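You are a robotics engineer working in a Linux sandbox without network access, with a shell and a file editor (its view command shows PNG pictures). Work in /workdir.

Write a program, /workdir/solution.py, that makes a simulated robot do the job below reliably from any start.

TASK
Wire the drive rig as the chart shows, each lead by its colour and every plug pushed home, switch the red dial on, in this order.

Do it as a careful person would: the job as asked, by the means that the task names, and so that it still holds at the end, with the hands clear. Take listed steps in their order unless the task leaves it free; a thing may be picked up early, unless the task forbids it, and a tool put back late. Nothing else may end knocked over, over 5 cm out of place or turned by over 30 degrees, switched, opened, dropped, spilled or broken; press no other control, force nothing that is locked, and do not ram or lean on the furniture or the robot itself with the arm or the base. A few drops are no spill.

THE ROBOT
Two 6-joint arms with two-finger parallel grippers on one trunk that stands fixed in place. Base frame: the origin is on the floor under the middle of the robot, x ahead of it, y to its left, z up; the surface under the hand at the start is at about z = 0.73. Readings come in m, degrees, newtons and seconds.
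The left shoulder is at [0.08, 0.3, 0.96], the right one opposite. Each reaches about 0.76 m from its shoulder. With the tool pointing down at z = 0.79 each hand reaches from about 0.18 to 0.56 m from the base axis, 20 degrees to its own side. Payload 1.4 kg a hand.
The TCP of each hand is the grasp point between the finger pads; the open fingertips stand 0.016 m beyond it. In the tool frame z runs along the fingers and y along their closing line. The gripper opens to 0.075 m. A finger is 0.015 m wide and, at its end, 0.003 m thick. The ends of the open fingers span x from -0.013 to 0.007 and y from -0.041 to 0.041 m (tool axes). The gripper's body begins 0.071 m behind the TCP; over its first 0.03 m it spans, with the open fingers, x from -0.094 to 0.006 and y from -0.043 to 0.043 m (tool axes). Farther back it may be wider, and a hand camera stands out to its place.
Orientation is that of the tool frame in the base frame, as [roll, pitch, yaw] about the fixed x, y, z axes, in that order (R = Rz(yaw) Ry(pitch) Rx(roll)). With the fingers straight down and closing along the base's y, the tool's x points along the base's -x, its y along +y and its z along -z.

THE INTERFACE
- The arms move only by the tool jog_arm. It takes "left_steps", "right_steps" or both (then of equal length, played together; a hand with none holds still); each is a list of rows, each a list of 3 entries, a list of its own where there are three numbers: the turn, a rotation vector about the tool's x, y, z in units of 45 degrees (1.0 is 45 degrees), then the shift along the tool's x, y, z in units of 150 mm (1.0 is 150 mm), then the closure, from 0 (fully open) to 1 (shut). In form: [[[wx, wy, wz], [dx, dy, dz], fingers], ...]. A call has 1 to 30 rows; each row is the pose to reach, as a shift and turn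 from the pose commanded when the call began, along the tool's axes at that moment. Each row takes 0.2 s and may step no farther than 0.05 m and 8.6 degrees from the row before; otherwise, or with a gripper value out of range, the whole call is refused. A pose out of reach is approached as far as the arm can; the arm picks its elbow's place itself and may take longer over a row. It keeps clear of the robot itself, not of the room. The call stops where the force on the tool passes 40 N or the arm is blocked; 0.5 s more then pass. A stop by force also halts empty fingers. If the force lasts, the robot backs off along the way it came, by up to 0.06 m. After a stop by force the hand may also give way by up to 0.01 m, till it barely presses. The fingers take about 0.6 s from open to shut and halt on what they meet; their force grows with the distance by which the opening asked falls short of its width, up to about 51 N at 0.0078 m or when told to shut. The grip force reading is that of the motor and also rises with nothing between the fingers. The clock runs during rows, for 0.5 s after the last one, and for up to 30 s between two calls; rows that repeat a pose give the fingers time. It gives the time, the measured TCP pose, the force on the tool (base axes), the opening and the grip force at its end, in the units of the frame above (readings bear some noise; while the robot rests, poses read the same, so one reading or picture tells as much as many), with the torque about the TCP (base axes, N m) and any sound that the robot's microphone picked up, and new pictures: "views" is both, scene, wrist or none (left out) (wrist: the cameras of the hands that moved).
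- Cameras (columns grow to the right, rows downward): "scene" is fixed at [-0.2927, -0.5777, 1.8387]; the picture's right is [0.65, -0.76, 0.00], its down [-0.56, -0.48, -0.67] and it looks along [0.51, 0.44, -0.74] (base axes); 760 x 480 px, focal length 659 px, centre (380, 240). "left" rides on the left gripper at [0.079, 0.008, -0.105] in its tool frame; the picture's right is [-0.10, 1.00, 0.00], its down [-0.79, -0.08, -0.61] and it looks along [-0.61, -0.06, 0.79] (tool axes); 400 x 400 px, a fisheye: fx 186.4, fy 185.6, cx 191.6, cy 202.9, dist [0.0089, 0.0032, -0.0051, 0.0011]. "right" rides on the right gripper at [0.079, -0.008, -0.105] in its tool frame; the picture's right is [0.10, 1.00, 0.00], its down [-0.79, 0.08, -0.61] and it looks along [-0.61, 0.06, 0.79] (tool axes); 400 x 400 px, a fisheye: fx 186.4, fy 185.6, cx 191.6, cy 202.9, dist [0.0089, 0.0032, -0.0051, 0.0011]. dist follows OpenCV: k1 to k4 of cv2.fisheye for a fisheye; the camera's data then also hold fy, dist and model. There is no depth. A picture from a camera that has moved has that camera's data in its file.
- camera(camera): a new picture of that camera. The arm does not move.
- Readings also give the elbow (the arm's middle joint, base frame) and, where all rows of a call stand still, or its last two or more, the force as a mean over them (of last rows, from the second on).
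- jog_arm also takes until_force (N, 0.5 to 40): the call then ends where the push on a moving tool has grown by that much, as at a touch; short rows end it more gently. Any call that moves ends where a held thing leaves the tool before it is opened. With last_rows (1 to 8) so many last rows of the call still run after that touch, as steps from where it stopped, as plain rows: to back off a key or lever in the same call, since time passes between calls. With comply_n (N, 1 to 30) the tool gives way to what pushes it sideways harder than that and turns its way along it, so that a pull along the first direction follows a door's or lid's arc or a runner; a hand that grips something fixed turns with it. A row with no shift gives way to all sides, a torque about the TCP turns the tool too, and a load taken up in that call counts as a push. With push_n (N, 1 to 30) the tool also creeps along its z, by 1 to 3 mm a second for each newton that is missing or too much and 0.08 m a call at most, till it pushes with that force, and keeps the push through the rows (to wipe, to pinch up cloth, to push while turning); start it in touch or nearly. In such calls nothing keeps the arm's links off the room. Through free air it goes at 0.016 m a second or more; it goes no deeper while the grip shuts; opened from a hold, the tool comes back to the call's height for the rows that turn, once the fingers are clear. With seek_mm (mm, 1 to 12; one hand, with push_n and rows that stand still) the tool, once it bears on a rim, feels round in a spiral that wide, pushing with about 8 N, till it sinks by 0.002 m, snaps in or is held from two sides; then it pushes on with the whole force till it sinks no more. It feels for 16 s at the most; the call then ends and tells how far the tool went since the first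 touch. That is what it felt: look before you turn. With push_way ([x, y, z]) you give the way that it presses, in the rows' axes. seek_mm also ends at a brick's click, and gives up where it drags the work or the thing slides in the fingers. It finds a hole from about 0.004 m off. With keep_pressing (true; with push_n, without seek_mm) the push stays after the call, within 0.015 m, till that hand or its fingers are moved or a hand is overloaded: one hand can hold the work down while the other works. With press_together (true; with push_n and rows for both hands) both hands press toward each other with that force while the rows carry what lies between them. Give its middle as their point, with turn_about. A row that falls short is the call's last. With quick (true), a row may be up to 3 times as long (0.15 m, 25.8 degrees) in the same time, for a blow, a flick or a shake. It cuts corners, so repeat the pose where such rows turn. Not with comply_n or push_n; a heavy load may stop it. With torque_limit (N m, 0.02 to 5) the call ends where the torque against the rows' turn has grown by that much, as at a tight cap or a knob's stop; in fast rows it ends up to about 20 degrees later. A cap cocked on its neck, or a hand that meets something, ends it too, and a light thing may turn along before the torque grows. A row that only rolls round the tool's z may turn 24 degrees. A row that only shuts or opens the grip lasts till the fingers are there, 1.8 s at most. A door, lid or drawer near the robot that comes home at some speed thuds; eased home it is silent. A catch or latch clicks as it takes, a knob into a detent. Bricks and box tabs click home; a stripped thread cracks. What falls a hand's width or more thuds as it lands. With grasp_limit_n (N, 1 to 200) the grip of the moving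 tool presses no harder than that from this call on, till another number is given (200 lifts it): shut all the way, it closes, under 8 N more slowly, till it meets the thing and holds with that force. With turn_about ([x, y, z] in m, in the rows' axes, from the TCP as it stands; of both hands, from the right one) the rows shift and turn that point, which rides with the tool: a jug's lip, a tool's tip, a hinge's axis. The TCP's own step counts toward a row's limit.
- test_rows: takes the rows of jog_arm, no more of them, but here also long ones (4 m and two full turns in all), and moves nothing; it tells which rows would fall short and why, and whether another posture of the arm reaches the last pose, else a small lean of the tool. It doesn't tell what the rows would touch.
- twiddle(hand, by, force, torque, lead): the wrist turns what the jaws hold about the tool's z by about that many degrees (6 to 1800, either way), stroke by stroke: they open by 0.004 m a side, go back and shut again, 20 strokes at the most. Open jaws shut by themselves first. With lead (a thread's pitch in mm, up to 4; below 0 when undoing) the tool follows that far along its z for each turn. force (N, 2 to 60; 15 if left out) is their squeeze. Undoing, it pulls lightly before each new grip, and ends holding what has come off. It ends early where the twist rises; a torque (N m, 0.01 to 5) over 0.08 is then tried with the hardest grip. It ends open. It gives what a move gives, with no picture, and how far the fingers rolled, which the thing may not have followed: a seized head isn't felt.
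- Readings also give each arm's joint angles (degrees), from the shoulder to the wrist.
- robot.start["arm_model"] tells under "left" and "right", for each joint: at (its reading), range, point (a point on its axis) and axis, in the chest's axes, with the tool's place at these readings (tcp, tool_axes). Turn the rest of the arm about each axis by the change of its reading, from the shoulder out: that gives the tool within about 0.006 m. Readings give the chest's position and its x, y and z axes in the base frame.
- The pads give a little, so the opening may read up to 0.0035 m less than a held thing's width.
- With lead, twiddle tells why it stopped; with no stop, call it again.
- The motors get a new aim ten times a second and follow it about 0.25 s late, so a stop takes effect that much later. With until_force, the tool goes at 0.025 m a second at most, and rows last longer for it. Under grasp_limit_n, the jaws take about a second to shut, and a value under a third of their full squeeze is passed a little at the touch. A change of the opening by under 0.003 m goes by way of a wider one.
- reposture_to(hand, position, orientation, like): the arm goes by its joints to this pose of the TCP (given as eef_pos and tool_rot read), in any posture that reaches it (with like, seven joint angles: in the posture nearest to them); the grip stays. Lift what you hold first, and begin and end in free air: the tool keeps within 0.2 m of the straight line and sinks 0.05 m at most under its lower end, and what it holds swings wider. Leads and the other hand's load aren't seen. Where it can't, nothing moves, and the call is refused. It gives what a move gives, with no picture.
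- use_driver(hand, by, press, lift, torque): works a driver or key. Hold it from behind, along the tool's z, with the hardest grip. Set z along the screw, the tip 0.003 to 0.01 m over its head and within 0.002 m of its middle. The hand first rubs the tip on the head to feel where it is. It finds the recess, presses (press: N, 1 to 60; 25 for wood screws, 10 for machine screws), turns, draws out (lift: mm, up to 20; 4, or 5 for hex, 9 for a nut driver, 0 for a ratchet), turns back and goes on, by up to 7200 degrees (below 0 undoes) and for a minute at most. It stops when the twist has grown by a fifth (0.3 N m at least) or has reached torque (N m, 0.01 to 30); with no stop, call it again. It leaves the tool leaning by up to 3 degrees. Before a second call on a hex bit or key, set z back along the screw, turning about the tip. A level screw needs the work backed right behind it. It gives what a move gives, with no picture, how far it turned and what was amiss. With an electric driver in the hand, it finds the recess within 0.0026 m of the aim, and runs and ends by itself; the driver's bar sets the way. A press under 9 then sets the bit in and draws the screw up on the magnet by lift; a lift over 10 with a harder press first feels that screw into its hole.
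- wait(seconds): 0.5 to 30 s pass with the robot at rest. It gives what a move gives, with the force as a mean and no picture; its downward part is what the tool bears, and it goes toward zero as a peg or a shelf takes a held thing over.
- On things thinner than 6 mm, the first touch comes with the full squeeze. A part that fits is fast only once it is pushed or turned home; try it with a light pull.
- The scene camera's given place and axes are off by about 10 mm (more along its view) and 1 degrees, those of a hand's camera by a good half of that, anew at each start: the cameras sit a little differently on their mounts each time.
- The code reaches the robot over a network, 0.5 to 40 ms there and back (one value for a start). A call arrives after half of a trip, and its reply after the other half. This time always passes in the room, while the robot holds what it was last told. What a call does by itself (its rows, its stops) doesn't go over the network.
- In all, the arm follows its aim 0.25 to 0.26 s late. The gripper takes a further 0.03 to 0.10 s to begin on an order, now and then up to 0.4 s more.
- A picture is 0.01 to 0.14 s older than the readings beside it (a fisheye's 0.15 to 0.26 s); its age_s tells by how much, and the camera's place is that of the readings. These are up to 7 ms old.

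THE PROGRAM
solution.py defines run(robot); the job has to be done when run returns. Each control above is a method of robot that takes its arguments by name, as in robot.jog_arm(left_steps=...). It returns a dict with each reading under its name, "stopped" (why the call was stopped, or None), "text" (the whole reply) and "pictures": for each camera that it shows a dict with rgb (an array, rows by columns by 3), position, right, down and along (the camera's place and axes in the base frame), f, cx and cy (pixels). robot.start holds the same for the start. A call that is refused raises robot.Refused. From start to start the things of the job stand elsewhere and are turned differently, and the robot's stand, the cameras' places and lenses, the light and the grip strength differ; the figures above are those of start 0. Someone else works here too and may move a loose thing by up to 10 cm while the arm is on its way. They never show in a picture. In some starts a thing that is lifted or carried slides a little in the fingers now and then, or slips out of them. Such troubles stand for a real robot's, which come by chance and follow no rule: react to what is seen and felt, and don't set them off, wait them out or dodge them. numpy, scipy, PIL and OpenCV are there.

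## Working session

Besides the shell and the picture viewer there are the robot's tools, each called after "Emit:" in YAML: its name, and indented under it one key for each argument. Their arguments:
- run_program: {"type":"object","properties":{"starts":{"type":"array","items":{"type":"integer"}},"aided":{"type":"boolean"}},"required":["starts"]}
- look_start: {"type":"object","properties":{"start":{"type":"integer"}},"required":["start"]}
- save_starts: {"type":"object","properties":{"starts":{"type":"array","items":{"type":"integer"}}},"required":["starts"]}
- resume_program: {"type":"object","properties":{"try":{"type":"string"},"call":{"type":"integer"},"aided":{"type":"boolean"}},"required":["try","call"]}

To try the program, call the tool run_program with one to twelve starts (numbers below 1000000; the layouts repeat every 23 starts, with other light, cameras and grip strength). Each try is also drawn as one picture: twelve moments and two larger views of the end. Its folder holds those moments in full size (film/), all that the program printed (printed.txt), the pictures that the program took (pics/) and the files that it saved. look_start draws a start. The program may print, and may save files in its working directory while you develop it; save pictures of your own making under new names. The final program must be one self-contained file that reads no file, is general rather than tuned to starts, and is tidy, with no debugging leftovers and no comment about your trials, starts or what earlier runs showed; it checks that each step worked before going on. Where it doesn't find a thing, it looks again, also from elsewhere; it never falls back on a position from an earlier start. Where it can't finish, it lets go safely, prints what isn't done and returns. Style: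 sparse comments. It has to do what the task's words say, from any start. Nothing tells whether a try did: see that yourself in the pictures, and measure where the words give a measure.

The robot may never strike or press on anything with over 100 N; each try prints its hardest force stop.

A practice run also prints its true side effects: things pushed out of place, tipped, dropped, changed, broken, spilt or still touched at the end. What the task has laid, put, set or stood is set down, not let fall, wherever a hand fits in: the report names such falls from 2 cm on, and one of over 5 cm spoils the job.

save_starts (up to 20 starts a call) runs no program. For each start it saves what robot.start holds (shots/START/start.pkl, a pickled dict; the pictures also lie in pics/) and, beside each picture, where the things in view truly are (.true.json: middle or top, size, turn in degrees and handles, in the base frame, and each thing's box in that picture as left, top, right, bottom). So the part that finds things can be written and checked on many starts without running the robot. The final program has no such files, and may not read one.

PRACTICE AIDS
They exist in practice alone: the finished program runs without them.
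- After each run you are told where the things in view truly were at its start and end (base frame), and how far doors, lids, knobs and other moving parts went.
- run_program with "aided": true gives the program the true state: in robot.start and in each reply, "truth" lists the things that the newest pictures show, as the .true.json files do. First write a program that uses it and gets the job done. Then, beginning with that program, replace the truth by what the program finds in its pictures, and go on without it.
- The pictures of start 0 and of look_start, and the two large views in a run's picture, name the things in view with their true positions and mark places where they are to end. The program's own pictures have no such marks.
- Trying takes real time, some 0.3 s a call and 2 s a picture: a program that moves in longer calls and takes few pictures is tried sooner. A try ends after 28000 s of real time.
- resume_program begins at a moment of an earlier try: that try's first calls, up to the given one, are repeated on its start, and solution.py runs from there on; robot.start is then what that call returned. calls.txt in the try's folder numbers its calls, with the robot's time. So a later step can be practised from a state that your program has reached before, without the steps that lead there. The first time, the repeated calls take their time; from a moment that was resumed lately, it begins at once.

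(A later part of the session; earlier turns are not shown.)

```bash
cd /workdir && wc -l parts/*.py dev/*.py && cat parts/a_base.py parts/b_vision.py
```

```text
  120 parts/a_base.py
  280 parts/b_vision.py
  132 parts/c_plugs.py
  197 parts/d_arm.py
  191 parts/e_plan.py
  183 parts/f_job.py
   47 dev/ba0.py
  114 dev/ba1.py
   21 dev/base0.py
    8 dev/build.py
   23 dev/cam.py
   19 dev/col.py
  114 dev/core.py
   76 dev/fing.py
   80 dev/hook.py
   23 dev/kerr.py
   31 dev/kin.py
   26 dev/lib.py
   15 dev/lm.py
   16 dev/mont.py
   23 dev/replay.py
   14 dev/see.py
   24 dev/t1.py
   18 dev/truepose.py
  110 dev/x1.py
 1905 total
"""Wires the drive rig as its chart shows and then switches the red dial on.

All work is done in the rig's frame: origin on the mat under the middle of the socket wall, x into the
wall, y to the left, z up. Every hand picture is matched to a model of the rig, which tells where the
hand truly is. A plug's frame lies in the middle of its body, with x along the pin.
"""
import itertools
from collections import namedtuple

import cv2
import numpy as np
from scipy.optimize import linear_sum_assignment
from scipy.spatial.transform import Rotation

MM = 0.001
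DEG = np.pi / 180
EX, EY, EZ = np.eye(3)

MAT_HEIGHT = 0.738
SOCKET_Z = 33.2 * MM
SOCKET_Y = {"X MOTOR": 0.295, "Y MOTOR": 0.230, "Z MOTOR": 0.165,
            "PORT 1": 0.090, "PORT 2": 0.054, "PORT 3": 0.018,
            "PORT 4": -0.018, "PORT 5": -0.054, "PORT 6": -0.090,
            "SHUTTER": -0.165, "DOOR SWITCH": -0.230, "LAMP": -0.295}
PLUG_HALF = np.array([13.2, 7.2, 7.2]) * MM
PLUG_ROUNDING = 1.7 * MM
SLEEVE_RADIUS = 4.1 * MM
PIN_LENGTH = 10 * MM
FULL_OPENING = 0.075
OPENING = 0.028
HOVER = 0.075
CARRY_HEIGHT = 0.052
NEAR = 0.24
GOOD_MATCH = 0.6
# Hue, its tolerance (degrees) and least saturation.
HUES = {"red": (-6, 15, 0.22), "orange": (22, 12, 0.3), "yellow": (53, 14, 0.25),
        "green": (138, 26, 0.25), "blue": (223, 13, 0.4)}
COLOURS = list(HUES) + ["white"]
# One finger as the hand camera sees it, in the tool frame, with y counted from the pad.
FINGER = np.array([[-46.3, 0, -43.2], [-26.3, 0, -13.2], [-5.6, 0, 15.7], [7.1, 0, 14.9], [6.6, 2.5, 16.2],
                   [6.3, 7.6, -11.1], [6.1, 22.3, -46.1], [7.3, 23.4, -53.0]]) * MM


class Trouble(Exception):
    """A step did not work."""


# ---------------------------------------------------------------- geometry

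def unit(v):
    return v / (np.linalg.norm(v, axis=-1, keepdims=True) + 1e-12)


def ramp(value, low, high):
    return np.clip((value - low) / (high - low), 0, 1)


def wrap(angle):
    return (angle + np.pi) % (2 * np.pi) - np.pi


def grid(*axes):
    return np.stack(np.meshgrid(*axes, indexing="ij"), -1).reshape(-1, len(axes)).astype(float)


def turn(vector):
    return cv2.Rodrigues(np.asarray(vector, float))[0]


def turn_vector(matrix):
    return Rotation.from_matrix(matrix).as_rotvec()


def frame(position=(0, 0, 0), rotation=np.eye(3)):
    T = np.eye(4)
    T[:3, :3], T[:3, 3] = rotation, position
    return T


def inverse(T):
    return frame(-T[:3, 3] @ T[:3, :3], T[:3, :3].T)


def apply(T, points):
    return np.asarray(points, float) @ T[:3, :3].T + T[:3, 3]


def shifted(T, shift):
    return frame(T[:3, 3] + shift, T[:3, :3])


def nudged(T, step):
    return frame(T[:3, 3] + step[:3], turn(step[3:]) @ T[:3, :3])


def difference(A, B):
    return np.r_[A[:3, 3] - B[:3, 3], turn_vector(A[:3, :3] @ B[:3, :3].T)]


def heading(T):
    return np.arctan2(T[1, 0], T[0, 0])


def tool_axes(lean, yaw=0.0):
    """Fingers down, leaning forward by lean, and closing across the direction yaw."""
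    return turn(yaw * EZ) @ turn(-lean * EY) @ np.diag([-1.0, 1, -1])


def solve(residuals, x, weights, spread, scale, rounds=3):
    """Robust Gauss-Newton fit under a prior of zero mean; gives the estimate and its covariance."""
    x, stiffness = np.array(x, float), np.linalg.inv(spread)
    for _ in range(rounds):
        r = residuals(x)
        J = np.stack([(residuals(x + 1e-5 * e) - r) / 1e-5 for e in np.eye(len(x))], 1)
        w = weights / (1 + (r / scale) ** 2) ** 2
        covariance = np.linalg.inv(J.T @ (J * w[:, None]) + stiffness)
        x -= covariance @ (J.T @ (w * r) + stiffness @ x)
    return x, covariance


# ---------------------------------------------------------------- pictures

BRIGHT, BLUISH, REDDISH, WARM = np.array([[1 / 3] * 3, [-0.7, -0.7, 1.4], [1, -0.5, -0.5], [0.7, 0, -0.7]])


class View:
    """A fisheye picture; pose is the camera's in the rig's frame, covered is what the gripper hides."""

    def __init__(self, data):
        self.rgb = np.asarray(data["rgb"])
        self.smooth = cv2.GaussianBlur(self.rgb.astype(np.float32), (0, 0), 0.7)
        self.focal = np.array([data["f"], data.get("fy", data["f"])], float)
        self.centre = np.array([data["cx"], data["cy"]], float)
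        self.dist = np.r_[np.asarray(data["dist"], float)[::-1], 1.0]
        axes = np.array([data["right"], data["down"], data["along"]], float).T
        self.given = frame(data["position"], Rotation.from_matrix(axes).as_matrix())
        self.pose, self.quality = None, 0.0
        self.covered = np.zeros(self.rgb.shape[:2], np.uint8)
        self.hue, self.saturation, self.value = cv2.split(cv2.cvtColor(self.smooth, cv2.COLOR_RGB2HSV))

    def project(self, points, pose=None):
        pose = self.pose if pose is None else pose
        p = (np.asarray(points, float) - pose[:3, 3]) @ pose[:3, :3]
        r = np.hypot(p[..., 0], p[..., 1]) + 1e-12
        angle = np.arctan2(r, p[..., 2])
        radius = angle * np.polyval(self.dist, np.minimum(angle, 1.4) ** 2)
        return self.centre + self.focal * p[..., :2] * (radius / r)[..., None]

    def rays(self, pixels):
        p = (np.asarray(pixels, float) - self.centre) / self.focal
        angle = radius = np.linalg.norm(p, axis=-1, keepdims=True) + 1e-12
        for _ in range(3):
            angle = radius / np.polyval(self.dist, np.minimum(angle, 1.4) ** 2)
        return np.concatenate([p / radius * np.sin(angle), np.cos(angle)], -1) @ self.pose[:3, :3].T

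    def on_level(self, pixels, z):
        rays, eye = self.rays(pixels), self.pose[:3, 3]
        return eye + rays * (z - eye[2]) / np.minimum(rays[..., 2:], -1e-3)

    def all_pixels(self):
        return np.stack(np.indices(self.covered.shape)[::-1], -1)

    def in_picture(self, pixels, margin=4):
        size = np.array(self.rgb.shape[1::-1])
        return ((pixels >= margin) & (pixels < size - 1 - margin)).all(-1) & (
            np.linalg.norm(pixels - self.centre, axis=-1) < 1.11 * self.focal[0] - margin)

    def shows(self, pixels):
        return self.in_picture(pixels) & (sample(self.covered, pixels) == 0)

    def tinted(self, hue, tolerance, saturation):
        off = np.abs((self.hue - hue + 180) % 360 - 180)
        return (ramp(off, tolerance + 3, tolerance - 3) * ramp(self.saturation, saturation - 0.08, saturation + 0.08)
                * ramp(self.value, 20, 35))

    def coloured(self, colour):
        """How surely each pixel has a lead's colour, from 0 to 1."""
        if colour in HUES:
            return self.tinted(*HUES[colour])
        red = self.smooth[..., 0]
        ground = cv2.morphologyEx(cv2.medianBlur(red, 5), cv2.MORPH_OPEN, np.ones((35, 35), np.uint8))
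        return ramp(self.saturation, 0.27, 0.17) * ramp(red / (ground + 10), 1.1, 1.4) * ramp(red, 40, 60)


def sample(image, pixels):
    shape = pixels.shape[:-1]
    if not pixels.size:
        return np.zeros(shape + image.shape[2:], image.dtype)
    places = pixels.reshape(shape[0], -1, 2).astype(np.float32)
    values = cv2.remap(image, places, None, cv2.INTER_LINEAR, borderMode=cv2.BORDER_REPLICATE)
    return values.reshape(shape + image.shape[2:])


def edge_normals(view, pose, points, along, across=None):
    """Pixels of points on edges, and the picture's directions across those edges."""
    pixels = view.project(points, pose)
    normals = unit(view.project(points + 1e-4 * along, pose) - pixels)[:, ::-1] * [1, -1]
    if across is not None:
        normals *= np.sign(((view.project(points + 1e-4 * across, pose) - pixels) * normals).sum(1))[:, None]
    return pixels, normals


def find_edges(image, pixels, normals, channels, reach):
    """Place and height of the steepest rise of each channel mix along each normal."""
    steps = np.arange(-reach - 1.5, reach + 1.6, 0.5)
    profile = (sample(image, pixels[:, None] + steps[:, None] * normals[:, None]) * channels[..., None, :]).sum(-1)
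    rise, steps = profile[:, 4:] - profile[:, :-4], steps[3:-3]
    before, here, after = rise[:, :-2], rise[:, 1:-1], rise[:, 2:]
    peaks = np.where((here >= before) & (here > after), np.maximum(here, 0), 0)
    at = np.arange(len(pixels)), (peaks * (1 - 0.6 * (steps / reach) ** 2)).argmax(1)
    bend = np.maximum(2 * here[at] - before[at] - after[at], 1e-6)
    offsets = steps[at[1]] + np.clip(0.25 * (after[at] - before[at]) / bend, -0.25, 0.25)
    return pixels + offsets[:, None] * normals, peaks[at]


# ---------------------------------------------------------------- the gripper in its own camera

def finger_outline(width):
    points, along = [], []
    for a, b, count in zip(FINGER[:-1], FINGER[1:], (5, 6, 4, 1, 7, 10, 3)):
        points += [a + (b - a) * (k + 0.5) / count + EY * width / 2 for k in range(count)]
        along += [unit(b - a)] * count
    points, along = np.array(points[2:]), np.array(along[2:])
    return np.vstack([points, points * [1, -1, 1]]), np.vstack([along, along * [-1, 1, -1]])


def fit_mount(nominal, shots):
    """The camera's true pose in the tool frame, from pictures of the fingers at known openings."""
    shifts = grid(*[np.arange(-18, 18.1, 1.5) * MM] * 3)
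    score = -5 * (shifts ** 2).sum(1)
    for view, width in shots:
        points, along = finger_outline(width)
        normals = edge_normals(view, nominal, points, along)[1]
        pixels, light = view.project(points - shifts[:, None], nominal), np.log(view.smooth.mean(2) + 10)
        score += np.clip(sample(light, pixels + 1.5 * normals) - sample(light, pixels - 1.5 * normals),
                         -0.1, 0.3).mean(1)
    x = np.r_[shifts[score.argmax()], 0, 0, 0]
    for reach in (3, 2, 1.5):
        edges, weights = [], []
        for view, width in shots:
            points, along = finger_outline(width)
            pixels, normals = edge_normals(view, nudged(nominal, x), points, along)
            found, strength = find_edges(view.smooth, pixels, normals, BRIGHT, reach)
            edges.append((view, points, found, normals))
            weights.append(4 * ramp(strength, 5, 15))
        x, _ = solve(lambda x: np.concatenate([((v.project(p, nudged(nominal, x)) - f) * n).sum(1)
                                               for v, p, f, n in edges]),
                     x, np.concatenate(weights), np.diag(np.r_[6, 4, 6, 6, 6, 6] * MM) ** 2, reach / 2)
    return nudged(nominal, x)


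def gripper_cover(view, mount, width):
    side = width / 2 + 0.027
    body = [[0.007, side, -0.05], [0.007, 0, -0.05], [0.007, -side, -0.05], [0, -0.05, -0.09],
            [-0.015, -0.03, -0.12], [-0.015, -0.03, -0.2], [-0.015, 0.03, -0.2], [-0.015, 0.03, -0.12], [0, 0.05, -0.09]]
    cover = np.zeros(view.rgb.shape[:2], np.uint8)
    for outline in (body, FINGER + EY * width / 2, (FINGER + EY * width / 2) * [1, -1, 1]):
        cv2.fillPoly(cover, [view.project(outline, mount).round().astype(np.int32)], 1)
    return cover


# ---------------------------------------------------------------- the rig

Marks = namedtuple("Marks", "points along across facing channels")


def rig_marks():
    """Points on the rig's clear edges (drawn in mm); across points to the side where the channel is higher."""
    marks, hole = [], SOCKET_Z / MM

    def line(a, b, across, count, facing, channel=BRIGHT):
        a, b = np.array(a, float), np.array(b, float)
        for k in range(count):
            marks.append(((a + (b - a) * (k + 0.5) / count) * MM, unit(b - a), across, facing, channel))

    def circle(centre, radius, u, v, sign, count, gap=0):
        for angle in (gap + (np.arange(count) + 0.5) / count * (360 - 2 * gap)) * DEG:
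            out, facing = np.cos(angle) * u + np.sin(angle) * v, np.cross(u, v)
            marks.append(((centre + radius * out) * MM, np.cross(facing, out), sign * out, facing, BRIGHT))

    def box(centre, u, half_u, half_y, sign, count_u, count_y):
        for side in (-1, 1):
            for a, b, count in ((half_u * u, half_y * EY, count_u), (half_y * EY, half_u * u, count_y)):
                line(centre - 0.8 * a + side * b, centre + 0.8 * a + side * b, sign * side * unit(b), count,
                     np.cross(u, EY))

    line([0.6, -335, 0], [0.6, 335, 0], -EZ, 45, -EX)
    line([-244.6, -390, 0], [-244.6, 390, 0], -EX, 30, EZ, WARM)
    line([0, -118, 9.5], [0, 118, 9.5], EZ, 30, -EX)
    line([0, -118, 71.3], [0, 118, 71.3], EZ, 30, -EX, BLUISH)
    line([66.5, -118, 71.3], [66.5, 118, 71.3], -EX, 20, EZ, BLUISH)
    line([0, 91.3, 48], [0, 91.3, 58], EY, 2, -EX)
    line([0, 86.9, 48], [0, 86.9, 58], -EY, 2, -EX)
    line([32.4, -243, 57.8], [32.4, -217, 57.8], EZ, 4, -EX, REDDISH)
    line([56.4, -243, 71.3], [56.4, -217, 71.3], -EX, 4, EZ, REDDISH)
    line([32.4, -178, 57.8], [32.4, -152, 57.8], -EZ, 4, -EX)
    for side in (-1, 1):
        line([0, side * 118.7, 10], [0, side * 118.7, 55], -side * EY, 8, -EX)
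        line([-240, side * 399, 0], [40, side * 399, 0], side * EY, 10, EZ, WARM)
        line([32.4, side * 14.4 - 230, 60], [32.4, side * 14.4 - 230, 68], -side * EY, 2, -side * EY, REDDISH)
    for y in (90, 54, 18, -18, -54, -90, -165, -230, -295):
        circle(np.array([0, y, hole]), 3.1, EZ, EY, 1, 8)
    for y in (54, 18, -54, -90):
        box(np.array([0, y, 57.3]), EZ, 9.3, 4.9, 1, 2, 1)
        box(np.array([12.9, y, 71.3]), EX, 6.8, 3.5, -1, 2, 1)
    for y in (165, 230, 295):
        circle(np.array([0, y, hole]), 10.6, EZ, EY, -1, 12, gap=40)
        circle(np.array([0, y, hole]), 4.4, EZ, EY, 1, 8)
        circle(np.array([44.1, y, 60]), 11.8, EX, EY, -1, 8)
        box(np.array([16.1, y, 57.8]), EX, 12.6, 11.2, -1, 3, 3)
        line([0, y - 20, 55], [0, y + 20, 55], -EZ, 5, -EX)
        line([0, -y - 21, 9.7], [0, -y + 21, 9.7], EZ, 6, -EX)
        line([0, -y - 21, 56.5], [0, -y + 21, 56.5], EZ, 3, -EX)
        line([26, -y - 20, 57.8], [26, -y + 20, 57.8], -EX, 4, EZ)
        for side in (-1, 1):
            line([0, y + side * 10, 43.5], [0, y + side * 21, 43.5], EZ, 2, -EX)
            line([0, y + side * 22.4, 44], [0, y + side * 22.4, 53], -side * EY, 2, -EX)
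            line([1.8, side * 26 - y, 11], [1.8, side * 26 - y, 35], -side * EY, 4, -side * EY)
    return Marks(*(np.array(column, float) for column in zip(*marks)))


MARKS = rig_marks()
RIG_BLOCKS = np.array([[[3, -117, 0], [64, 117, 68]], [[33, -77, 70], [59, -48, 92]], [[33, -307, 58], [55, -283, 92]]]
                      + [[[3, y - 22, 0], [61, y + 22, 55]] for y in (295, 230, 165, -165, -230, -295)]) * MM


def behind(blocks, eye, points):
    """Which points the axis-parallel blocks hide from the eye."""
    way = eye - points + 1e-9
    a, b = (blocks[:, None, 0] - points) / way, (blocks[:, None, 1] - points) / way
    enter, leave = np.minimum(a, b).max(-1), np.maximum(a, b).min(-1)
    return ((leave > enter) & (leave > 0) & (enter < 1)).any(0)


def search_rig(views):
    """The rig's rough pose in the base frame, from the colours of its faces; views are posed in that frame."""
    sides = [y + d for y in (0.165, 0.23, 0.295) for d in (-0.019, 0.019)]
    faces = [grid([0.03, 0.058], np.linspace(-0.112, 0.112, 12), [0.071]),
             np.vstack([grid([0], np.linspace(-0.112, 0.112, 12), [0.02]), grid([0], -np.array(sides), [0.02, 0.045])]),
             np.vstack([grid([0], sides, [0.02]), grid([0], np.linspace(-0.33, 0.33, 20), [0.004]),
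                        grid([0.01], [-0.13, -0.1975, -0.2625, 0.13], [0.008])]),
             grid([-0.012, -0.03], np.linspace(-0.385, 0.385, 14), [0])]
    looks = [[view.tinted(230, 14, 0.3), ramp(view.saturation, 0.25, 0.15) * ramp(view.value, 45, 65),
              ramp(view.value, 55, 35), view.tinted(192, 22, 0.2)] for view in views]

    def score(poses):
        total = 0
        cos, sin = np.cos(poses[:, 2:]), np.sin(poses[:, 2:])
        for index, p in enumerate(faces):
            points = np.stack([poses[:, :1] + cos * p[:, 0] - sin * p[:, 1], poses[:, 1:2] + sin * p[:, 0] + cos * p[:, 1],
                               0 * cos + MAT_HEIGHT + p[:, 2]], -1)
            for view, look in zip(views, looks):
                pixels = view.project(points)
                total = total + ((sample(look[index], pixels) - 0.4) * view.shows(pixels)).sum(1)
        return total

    poses = grid(np.arange(0.36, 0.7, 0.012), np.arange(-0.3, 0.3, 0.015), np.arange(-15, 16, 3) * DEG)
    poses = poses[score(poses).argmax()] + grid(np.arange(-12, 13, 3) * MM, np.arange(-21, 22, 3) * MM,
                                                np.arange(-3, 3.1, 0.5) * DEG)
    x, y, yaw = poses[np.argsort(score(poses))[-10:]].mean(0)
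    return frame([x, y, MAT_HEIGHT], turn(yaw * EZ))


def match_rig(view, tool, mount, spread, hidden, wide):
    """Correction to the tool's pose that lays the rig's edges on the picture, its covariance and the share that fits."""
    camera = tool @ mount
    to_eye = camera[:3, 3] - MARKS.points
    pixels = view.project(MARKS.points, camera)
    seen = (view.in_picture(pixels) & (sample(hidden, pixels) == 0) & (np.linalg.norm(to_eye, axis=1) < 0.42)
            & ((unit(to_eye) * MARKS.facing).sum(1) > 0.22 * (1 - np.abs(MARKS.facing[:, 1])))
            & ~behind(RIG_BLOCKS, camera[:3, 3], MARKS.points))
    if seen.sum() < 50:
        return np.zeros(6), spread, 0.0
    points, along, across, _, channels = (column[seen] for column in MARKS)

    def seen_at(x):
        return view.project(points, nudged(tool, x) @ mount)

    x = np.zeros(6)
    if wide:
        pixels, normals = edge_normals(view, camera, points, along, across)
        slopes = np.stack([(seen_at(1e-5 * e) - pixels) / 1e-5 for e in np.eye(6)])
        random, scatter = np.random.default_rng(0), 1.5 * spread
        for blur in (3, 3, 2, 2, 1.5, 1):
            light = cv2.GaussianBlur(np.log(view.smooth + 15), (0, 0), 0.6 * blur)
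            tries = random.multivariate_normal(x, scatter, 800)
            moved = pixels + np.tensordot(tries, slopes, 1)
            rise = ((sample(light, moved + blur * normals) - sample(light, moved - blur * normals)) * channels).sum(-1)
            best = tries[np.argsort(np.clip(rise, -0.2, 0.3).sum(1))[-25:]]
            x, scatter = best.mean(0), 1.5 * np.cov(best.T) + 0.02 * scatter
    for reach in (4, 2.5, 1.5, 1.5):
        pixels, normals = edge_normals(view, nudged(tool, x) @ mount, points, along, across)
        found, strength = find_edges(view.smooth, pixels, normals, channels, reach)
        x, covariance = solve(lambda x: ((seen_at(x) - found) * normals).sum(1), x, 2 * ramp(strength, 4, 16),
                              spread, reach / 2)
    fits = (strength > 6) & (np.abs(((seen_at(x) - found) * normals).sum(1)) < 0.7)
    upright = np.abs(across[:, 1]) > 0.7
    return x, covariance, min(fits.mean(), (fits[upright].sum() + 1) / (upright.sum() + 3) + 0.1)
```

```bash
cd /workdir && cat parts/c_plugs.py parts/d_arm.py
```

```text
# ---------------------------------------------------------------- plugs

CORNERS = grid(*[[-1, 1]] * 3)
PIN_TIP = frame((PLUG_HALF[0] + PIN_LENGTH) * EX)


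def plug_outline(eye):
    """Points on the outline of a plug's body as seen from eye, their edges' directions and the way outward."""
    core, outline = PLUG_HALF - PLUG_ROUNDING, []
    for axis, count in enumerate((7, 5, 5)):
        i, j = (axis + 1) % 3, (axis + 2) % 3
        for side_i, side_j in itertools.product((-1, 1), repeat=2):
            if (side_i * eye[i] > core[i]) != (side_j * eye[j] > core[j]):
                for share in np.linspace(-0.8, 0.8, count):
                    point = np.roll([share, side_i, side_j], axis) * core
                    out = unit(np.cross(np.eye(3)[axis], point - eye))
                    out *= np.sign(out @ point)
                    outline.append((point + PLUG_ROUNDING * out, np.eye(3)[axis], out))
    if unit(eye)[0] < -0.72:
        for angle in np.arctan2(eye[2], eye[1]) + np.linspace(-85, 85, 9) * DEG:
            radial = np.array([0, np.cos(angle), np.sin(angle)])
            outline.append((SLEEVE_RADIUS * radial - PLUG_HALF * EX, np.cross(EX, radial), -radial))
    return (np.array(column) for column in zip(*outline))


def overlap(view, evidence, poses):
    """For each pose of a plug, the evidence summed over its body's image, and that image's area."""
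    centres = view.project(poses[:, :3, 3])
    arms = poses[:, :3, :3].transpose(0, 2, 1) * (PLUG_HALF - 0.4 * MM)[:, None]
    arms = (view.project(poses[:, None, :3, 3] + arms) - view.project(poses[:, None, :3, 3] - arms)) / 2
    normals = unit(arms[..., ::-1] * [1, -1])
    widths = np.abs(normals @ arms.transpose(0, 2, 1)).sum(2)
    size = np.abs(arms).sum(1).max()
    step = max(size / 14, 0.7)
    low, high = centres.min(0) - size, centres.max(0) + size
    pixels = grid(np.arange(low[0], high[0], step), np.arange(low[1], high[1], step))
    depth = (normals @ pixels.T - normals @ centres[..., None]).astype(np.float32)
    inside = np.clip(0.5 - (np.abs(depth) - widths[..., None].astype(np.float32)).max(1) / step, 0, 1)
    return inside @ sample(evidence, pixels) * step ** 2, inside.sum(1) * step ** 2


def fit_plug(view, coloured, pose, spread):
    """Refines a plug's pose on the edges of its body; spread is in the plug's own axes."""
    def placed(x):
        return pose @ frame(x[:3], turn(x[3:]))

    x = np.zeros(6)
    for reach in (3, 2, 1.5, 1.5):
        camera = inverse(placed(x)) @ view.pose
        points, along, out = plug_outline(camera[:3, 3])
        pixels, normals = edge_normals(view, camera, points, along, -out)
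        inner, outer = pixels + 2 * normals, pixels - (reach + 0.5) * normals
        channels = 0.6 * unit(sample(view.smooth, inner) - sample(view.smooth, outer))
        found, strength = find_edges(view.smooth, pixels, normals, channels, reach)
        step = sample(coloured, found + 2 * normals) - sample(coloured, found - 2.5 * normals)
        free = ~behind(np.array([[[-30, -3.4, -3.4], [-16, 3.4, 3.4]]]) * MM, camera[:3, 3], points)
        free &= view.shows(pixels + 2 * normals)
        weights = 4 * ramp(strength, 4, 14) * ramp(step, -0.2, 0.5) * free

        def residuals(x):
            return ((view.project(apply(placed(x), points)) - found) * normals).sum(1)

        x, _ = solve(residuals, x, weights, np.diag(spread) ** 2, reach / 2)
    return placed(x), (weights * (np.abs(residuals(x)) < 0.8)).sum() / (4 * max(free.sum(), 8))


def fit_held(view, colour, tool, held, freedom):
    """A plug's pose in the tool frame; it is square and centred between the pads, and may have slid along them."""
    plug, fit = fit_plug(view, view.coloured(colour), tool @ held,
                         np.r_[freedom * 0.5 * MM, 0.3 * MM, freedom * 0.3 * MM, 0.4 * DEG, freedom * DEG, 0.4 * DEG])
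    return inverse(tool) @ plug, fit


def between_pads(held):
    along = unit(held[:3, 0] * [1, 0, 1])
    across = EY * np.sign(held[1, 1])
    return frame(held[:3, 3] * [1, 0, 1], np.array([along, across, np.cross(along, across)]).T)


def tail_evidence(view, coloured, pose):
    """How well a dark sleeve and a cord show behind a plug."""
    fan = np.array([[[-21 - r * np.cos(a), r * np.sin(a), -0.1 * r] for r in (4, 7, 10, 13, 16)]
                    for a in np.arange(-36, 37, 9) * DEG]) * MM
    cord = sample(coloured, view.project(apply(pose, fan))).mean(1).max()
    sleeve = view.project(apply(pose, np.array([[-16, 0, 1], [-18, 0, 1], [-20, 0, 1]]) * MM))
    body = sample(view.value, view.project(apply(pose, np.array([[-6, 0, 7], [0, 0, 7], [6, 0, 7]]) * MM))).mean()
    return cord + 0.5 * ramp(sample(view.value, sleeve).mean() / body, 0.8, 0.4)


def find_plugs(view, colour, taken=(), expected=()):
    """Poses of the plugs of one colour that lie loose, each with a score; taken are sockets that hold one."""
    coloured, pixels, eye = view.coloured(colour), view.all_pixels(), view.pose[:3, 3]
    ground = view.on_level(pixels, 0.008)
    distance = np.linalg.norm(ground - eye, axis=-1)
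    known = view.shows(pixels) & (distance < 0.36) & (ground[..., 0] < -0.002) & (np.abs(ground[..., 1]) < 0.395) & (ground[..., 0] > -0.21)
    for socket in taken:
        known &= plug_cover(view, seated(socket), view.pose) == 0
    coloured = coloured * known
    solid = cv2.morphologyEx((coloured > 0.4).astype(np.uint8), cv2.MORPH_CLOSE, np.ones((2, 2), np.uint8))
    thickness = cv2.distanceTransform(solid, cv2.DIST_L2, 5) * distance / view.focal[0]
    peaks = (thickness > 0.0052) & (thickness >= cv2.dilate(thickness, np.ones((13, 13), np.uint8)) - 0.0008)
    centres = cv2.connectedComponentsWithStats(peaks.astype(np.uint8))[3][1:]
    evidence, plugs = (2 * coloured - known).astype(np.float32), []
    spots = [view.on_level(centre, 0.0075) for centre in sorted(centres, key=lambda c: -sample(thickness, c[None])[0])[:8]]
    spots += [pose[:3, 3] * [1, 1, 0] + 0.0075 * EZ for pose in expected if sample(known.astype(np.uint8), view.project(pose[None, :3, 3]))[0]]
    for spot in spots:
        poses = np.array([frame(spot + [x, y, 0], turn(yaw * EZ)) for x, y, yaw in
                          grid(np.arange(-4, 5, 2) * MM, np.arange(-4, 5, 2) * MM, np.arange(0, 180, 12) * DEG)])
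        pose = poses[overlap(view, evidence, poses)[0].argmax()]
        pose = max(pose, pose @ frame(rotation=turn(np.pi * EZ)), key=lambda p: tail_evidence(view, coloured, p))
        pose, fit = fit_plug(view, coloured, pose, np.r_[4 * MM, 4 * MM, 0.4 * MM, 3 * DEG, 2 * DEG, 15 * DEG])
        inside, area = overlap(view, evidence, pose[None])
        filled, tail = inside[0] / area[0], tail_evidence(view, coloured, pose)
        if filled > 0.15 and fit > 0.35:
            plugs.append((filled + fit + 0.5 * tail, pose))
    kept = []
    for score, pose in sorted(plugs, key=lambda plug: -plug[0]):
        if all(np.linalg.norm(pose[:3, 3] - other[:3, 3]) > 0.014 for _, other in kept):
            kept.append((score, pose))
    return kept


def plug_cover(view, pose, camera, margin=1.5 * MM):
    corners = view.project(apply(pose, CORNERS * (PLUG_HALF + margin)), camera)
    cover = np.zeros(view.rgb.shape[:2], np.uint8)
    return cv2.fillConvexPoly(cover, cv2.convexHull(corners.round().astype(np.int32)), 1)


def seated(socket):
    return frame([-PLUG_HALF[0], SOCKET_Y[socket], SOCKET_Z])


# ---------------------------------------------------------------- arms

class Chain:
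    """An arm's joints in the base frame."""

    def __init__(self, model, chest):
        self.used = np.linalg.norm(model["axis"], axis=1) > 0.5
        self.home = np.radians(model["at"])[self.used]
        self.limits = np.radians(model["range"])[self.used]
        self.points = apply(chest, model["point"])[self.used]
        self.axes = unit(np.array(model["axis"], float)[self.used]) @ chest[:3, :3].T
        self.tool = chest @ frame(model["tcp"], Rotation.from_matrix(np.array(model["tool_axes"]).T).as_matrix())

    def forward(self, angles):
        T, points, axes = np.eye(4), [], []
        for point, axis, angle in zip(self.points, self.axes, angles - self.home):
            points.append(apply(T, point))
            axes.append(T[:3, :3] @ axis)
            rotation = turn(axis * angle)
            T = T @ frame(point - rotation @ point, rotation)
        tool, points, axes = T @ self.tool, np.array(points), np.array(axes)
        return tool, np.hstack([np.cross(axes, tool[:3, 3] - points), axes]).T, points

    def backward(self, goal, angles, margin=0.0):
        """Joint angles for a pose, and whether they reach it."""
        weights = np.r_[1, 1, 1, 0.2, 0.2, 0.2]
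        for _ in range(25):
            tool, jacobian, _ = self.forward(angles)
            miss, jacobian = difference(goal, tool) * weights, jacobian * weights[:, None]
            if np.linalg.norm(miss) < 0.3 * MM:
                return angles, True
            step = np.linalg.solve(jacobian.T @ jacobian + 1e-4 * np.eye(6), jacobian.T @ miss)
            angles = np.clip(angles + step * min(1, 0.5 / np.abs(step).max()),
                             self.limits[:, 0] + margin, self.limits[:, 1] - margin)
        return angles, False

    def influence(self, angles):
        """How faults of the joints, the stand, the tool's seat and sag move the tool off its reading."""
        tool, jacobian, points = self.forward(angles)
        stand = np.eye(6)
        stand[:3, 3:] = np.cross(np.eye(3), tool[:3, 3] - [0.45, 0, MAT_HEIGHT]).T
        levers = np.linalg.norm((points[3:5] - points[1:3])[:, :2], axis=1)
        return np.hstack([jacobian, stand, np.kron(np.eye(2), tool[:3, :3]), jacobian[:, 1:3] * levers])


class Arm:
    """Moves a hand to true poses in the rig's frame, and learns from its pictures how far the readings are off."""

    FAULTS = np.r_[[0.025] * 6, 0.012, 0.012, 0.004, 0.006, 0.006, 0.02, [0.002] * 3, [0.01] * 3, 0.03, 0.03]
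    STIFFNESS = np.array([80, 80, 80, 10, 10, 10])
    RUN_UP = np.array([0.6, 0.6, 0.6, 1.0, 0.8, 0]) * DEG
    PLAY = np.diag(np.r_[[1.2 * MM] * 3, [0.4 * DEG] * 3]) ** 2

    def __init__(self, robot, name):
        start = robot.start
        self.robot, self.name, self.side = robot, name, 1 if name == "left" else -1
        self.chain = Chain(start["arm_model"][name], frame(start["chest position"], np.array(start["chest axes"]).T))
        self.heard = ""
        self.note(start)
        self.aim, self.opening = self.read, FULL_OPENING
        self.mount = inverse(self.read) @ View(start["pictures"][name]).given
        self.assume(np.eye(4))

    def assume(self, rig):
        self.rig = rig
        self.faults, self.doubt = np.zeros(len(self.FAULTS)), np.diag(self.FAULTS) ** 2
        self.leftover, self.seen_from = np.zeros(6), self.angles

    def note(self, reply):
        name = self.name
        rotation = Rotation.from_euler("xyz", reply[name + "_tool_rot"], degrees=True).as_matrix()
        self.read = frame(reply[name + "_eef_pos"], rotation)
        self.angles = np.radians(reply[name + "_joint angles"])[self.chain.used]
        self.width = reply[name + "_gripper_width"]
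        self.force = np.array(reply[name + "_force"], float)
        self.stopped = reply["stopped"]
        self.heard += str(reply.get("heard", ""))

    def error(self, angles):
        nearness = np.exp(-((angles - self.seen_from) ** 2).sum() / 0.4 ** 2)
        return self.chain.influence(angles) @ self.faults + nearness * self.leftover

    @property
    def tool(self):
        return inverse(self.rig) @ nudged(self.read, self.error(self.angles))

    def reading_for(self, tool):
        """What the hand reads when it truly is at tool."""
        angles = self.angles
        for _ in range(3):
            read = nudged(self.rig @ tool, -self.error(angles))
            angles = self.chain.backward(read, angles)[0]
        return read

    def reaches(self, tool):
        angles = self.chain.home
        for _ in range(2):
            read = nudged(self.rig @ tool, -self.error(angles))
            farther = shifted(read, 0.012 * unit((read[:3, 3] - self.chain.points[0]) * [1, 1, 0]))
            angles, reached = self.chain.backward(farther, angles, 4 * DEG)
        return reached

    def jog(self, aims, pace=0.025, hold=0, **options):
        """Plays a path of commanded poses in the base frame."""
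        path = [self.aim]
        for aim in aims:
            step, begin = difference(aim, path[-1]), path[-1]
            count = int(max(np.linalg.norm(step[:3]) / pace, np.linalg.norm(step[3:]) / (8 * DEG))) + 1
            path += [nudged(begin, step * k / count) for k in range(1, count + 1)]
        path = path[1:] + path[-1:] * hold
        closure = float(np.clip(1 - self.opening / FULL_OPENING, 0, 1))
        for first in range(0, len(path), 30):
            part = path[first:first + 30]
            rows = [[(turn_vector(step[:3, :3]) / (45 * DEG)).tolist(), (step[:3, 3] / 0.15).tolist(), closure]
                    for step in inverse(self.aim) @ part]
            self.note(self.robot.jog_arm(**{self.name + "_steps": rows}, **options))
            self.aim = part[-1]
            if self.stopped:
                self.aim = self.read
                return False
        return True

    def move(self, *tools, **options):
        return self.jog([self.reading_for(tool) for tool in tools], **options)

    def settle(self, tool, tolerance=0.5 * MM, tries=5):
        """Corrects the command till the soft joints have come to the pose."""
        for _ in range(tries):
            miss = difference(self.reading_for(tool), self.read)
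            trace("  settle", fmt(miss))  # DEV
            if np.abs(miss * [1, 1, 1, 0.03, 0.03, 0.03]).max() < tolerance:
                return True
            self.jog([nudged(self.aim, 0.8 * miss)], hold=1)
        return False

    def bent(self, aim, change):
        """A command with its joints turned by change(jacobian)."""
        angles = self.chain.backward(aim, self.angles)[0]
        tool, jacobian, _ = self.chain.forward(angles)
        return nudged(aim, difference(self.chain.forward(angles + change(jacobian))[0], tool))

    def glide(self, aim):
        """Comes to a command from behind with all joints turning, so that friction and play repeat."""
        def run_up(jacobian):
            change = np.linalg.lstsq(jacobian, np.r_[-0.011 * self.rig[:3, 0], 0, 0, 0], rcond=0.005)[0]
            return np.sign(change) * np.maximum(np.abs(change), self.RUN_UP)

        begin = self.bent(aim, run_up)
        step = difference(aim, begin)
        self.jog([shifted(self.aim, -0.008 * self.rig[:3, 0]), begin]
                 + [nudged(begin, share * step) for share in (0, 0.25, 0.5, 0.7, 0.87, 1)], hold=2)

    def press(self, aim, force, point):
        """Presses at point for a second; the command bends each soft joint just as far as the load bends it back."""
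        wrench = (np.array([force, np.cross(point - self.tool[:3, 3], force)]) @ self.rig[:3, :3].T).ravel()
        shares = (0, 0, 0.06, 0.12, 0.2, 0.35, 0.5, 0.65, 0.8, 0.9, 1, 1, 1, 1, 1, 1, 0.5, 0)
        self.jog([self.bent(aim, lambda jacobian: share * jacobian.T @ wrench / self.STIFFNESS) for share in shares],
                 pace=0.048, hold=2)

    def grip(self, opening):
        self.opening = opening
        self.jog([], hold=2)

    def picture(self):
        data = self.robot.camera(camera=self.name)["pictures"][self.name]
        return self.prepare(View(data))

    def prepare(self, view):
        view.covered = gripper_cover(view, self.mount, self.width)
        view.pose = self.tool @ self.mount
        return view

    def locate(self, view, clutter=()):
        """Finds the hand's true pose from the rig in a picture; clutter are plugs in front of the rig."""
        influence, tool = self.chain.influence(self.angles), self.tool
        to_rig = np.kron(np.eye(2), self.rig[:3, :3].T)
        spread = to_rig @ (influence @ self.doubt @ influence.T + 2 * self.PLAY) @ to_rig.T
        hidden = cv2.dilate(view.covered, np.ones((7, 7), np.uint8))
        for plug in clutter:
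            hidden |= plug_cover(view, plug, tool @ self.mount, 3 * MM)
        result = match_rig(view, tool, self.mount, spread, hidden, False)
        if result[2] < 0.75:
            result = max(result, match_rig(view, tool, self.mount, 2 * spread, hidden, True), key=lambda r: r[2])
        correction, covariance, view.quality = result
        trace("  locate", self.name, fmt(correction), "sd", fmt(np.sqrt(np.diag(covariance))), "q %.2f" % view.quality)  # DEV
        if view.quality > GOOD_MATCH:
            error = difference(self.rig @ nudged(tool, correction), self.read)
            noise = 4 * to_rig.T @ covariance @ to_rig + self.PLAY
            gain = self.doubt @ influence.T @ np.linalg.inv(influence @ self.doubt @ influence.T + noise)
            self.faults = self.faults + gain @ (error - influence @ self.faults)
            self.doubt = self.doubt - gain @ influence @ self.doubt
            self.doubt = (self.doubt + self.doubt.T) / 2
            self.leftover, self.seen_from = error - influence @ self.faults, self.angles
        view.pose = self.tool @ self.mount
        return view
```

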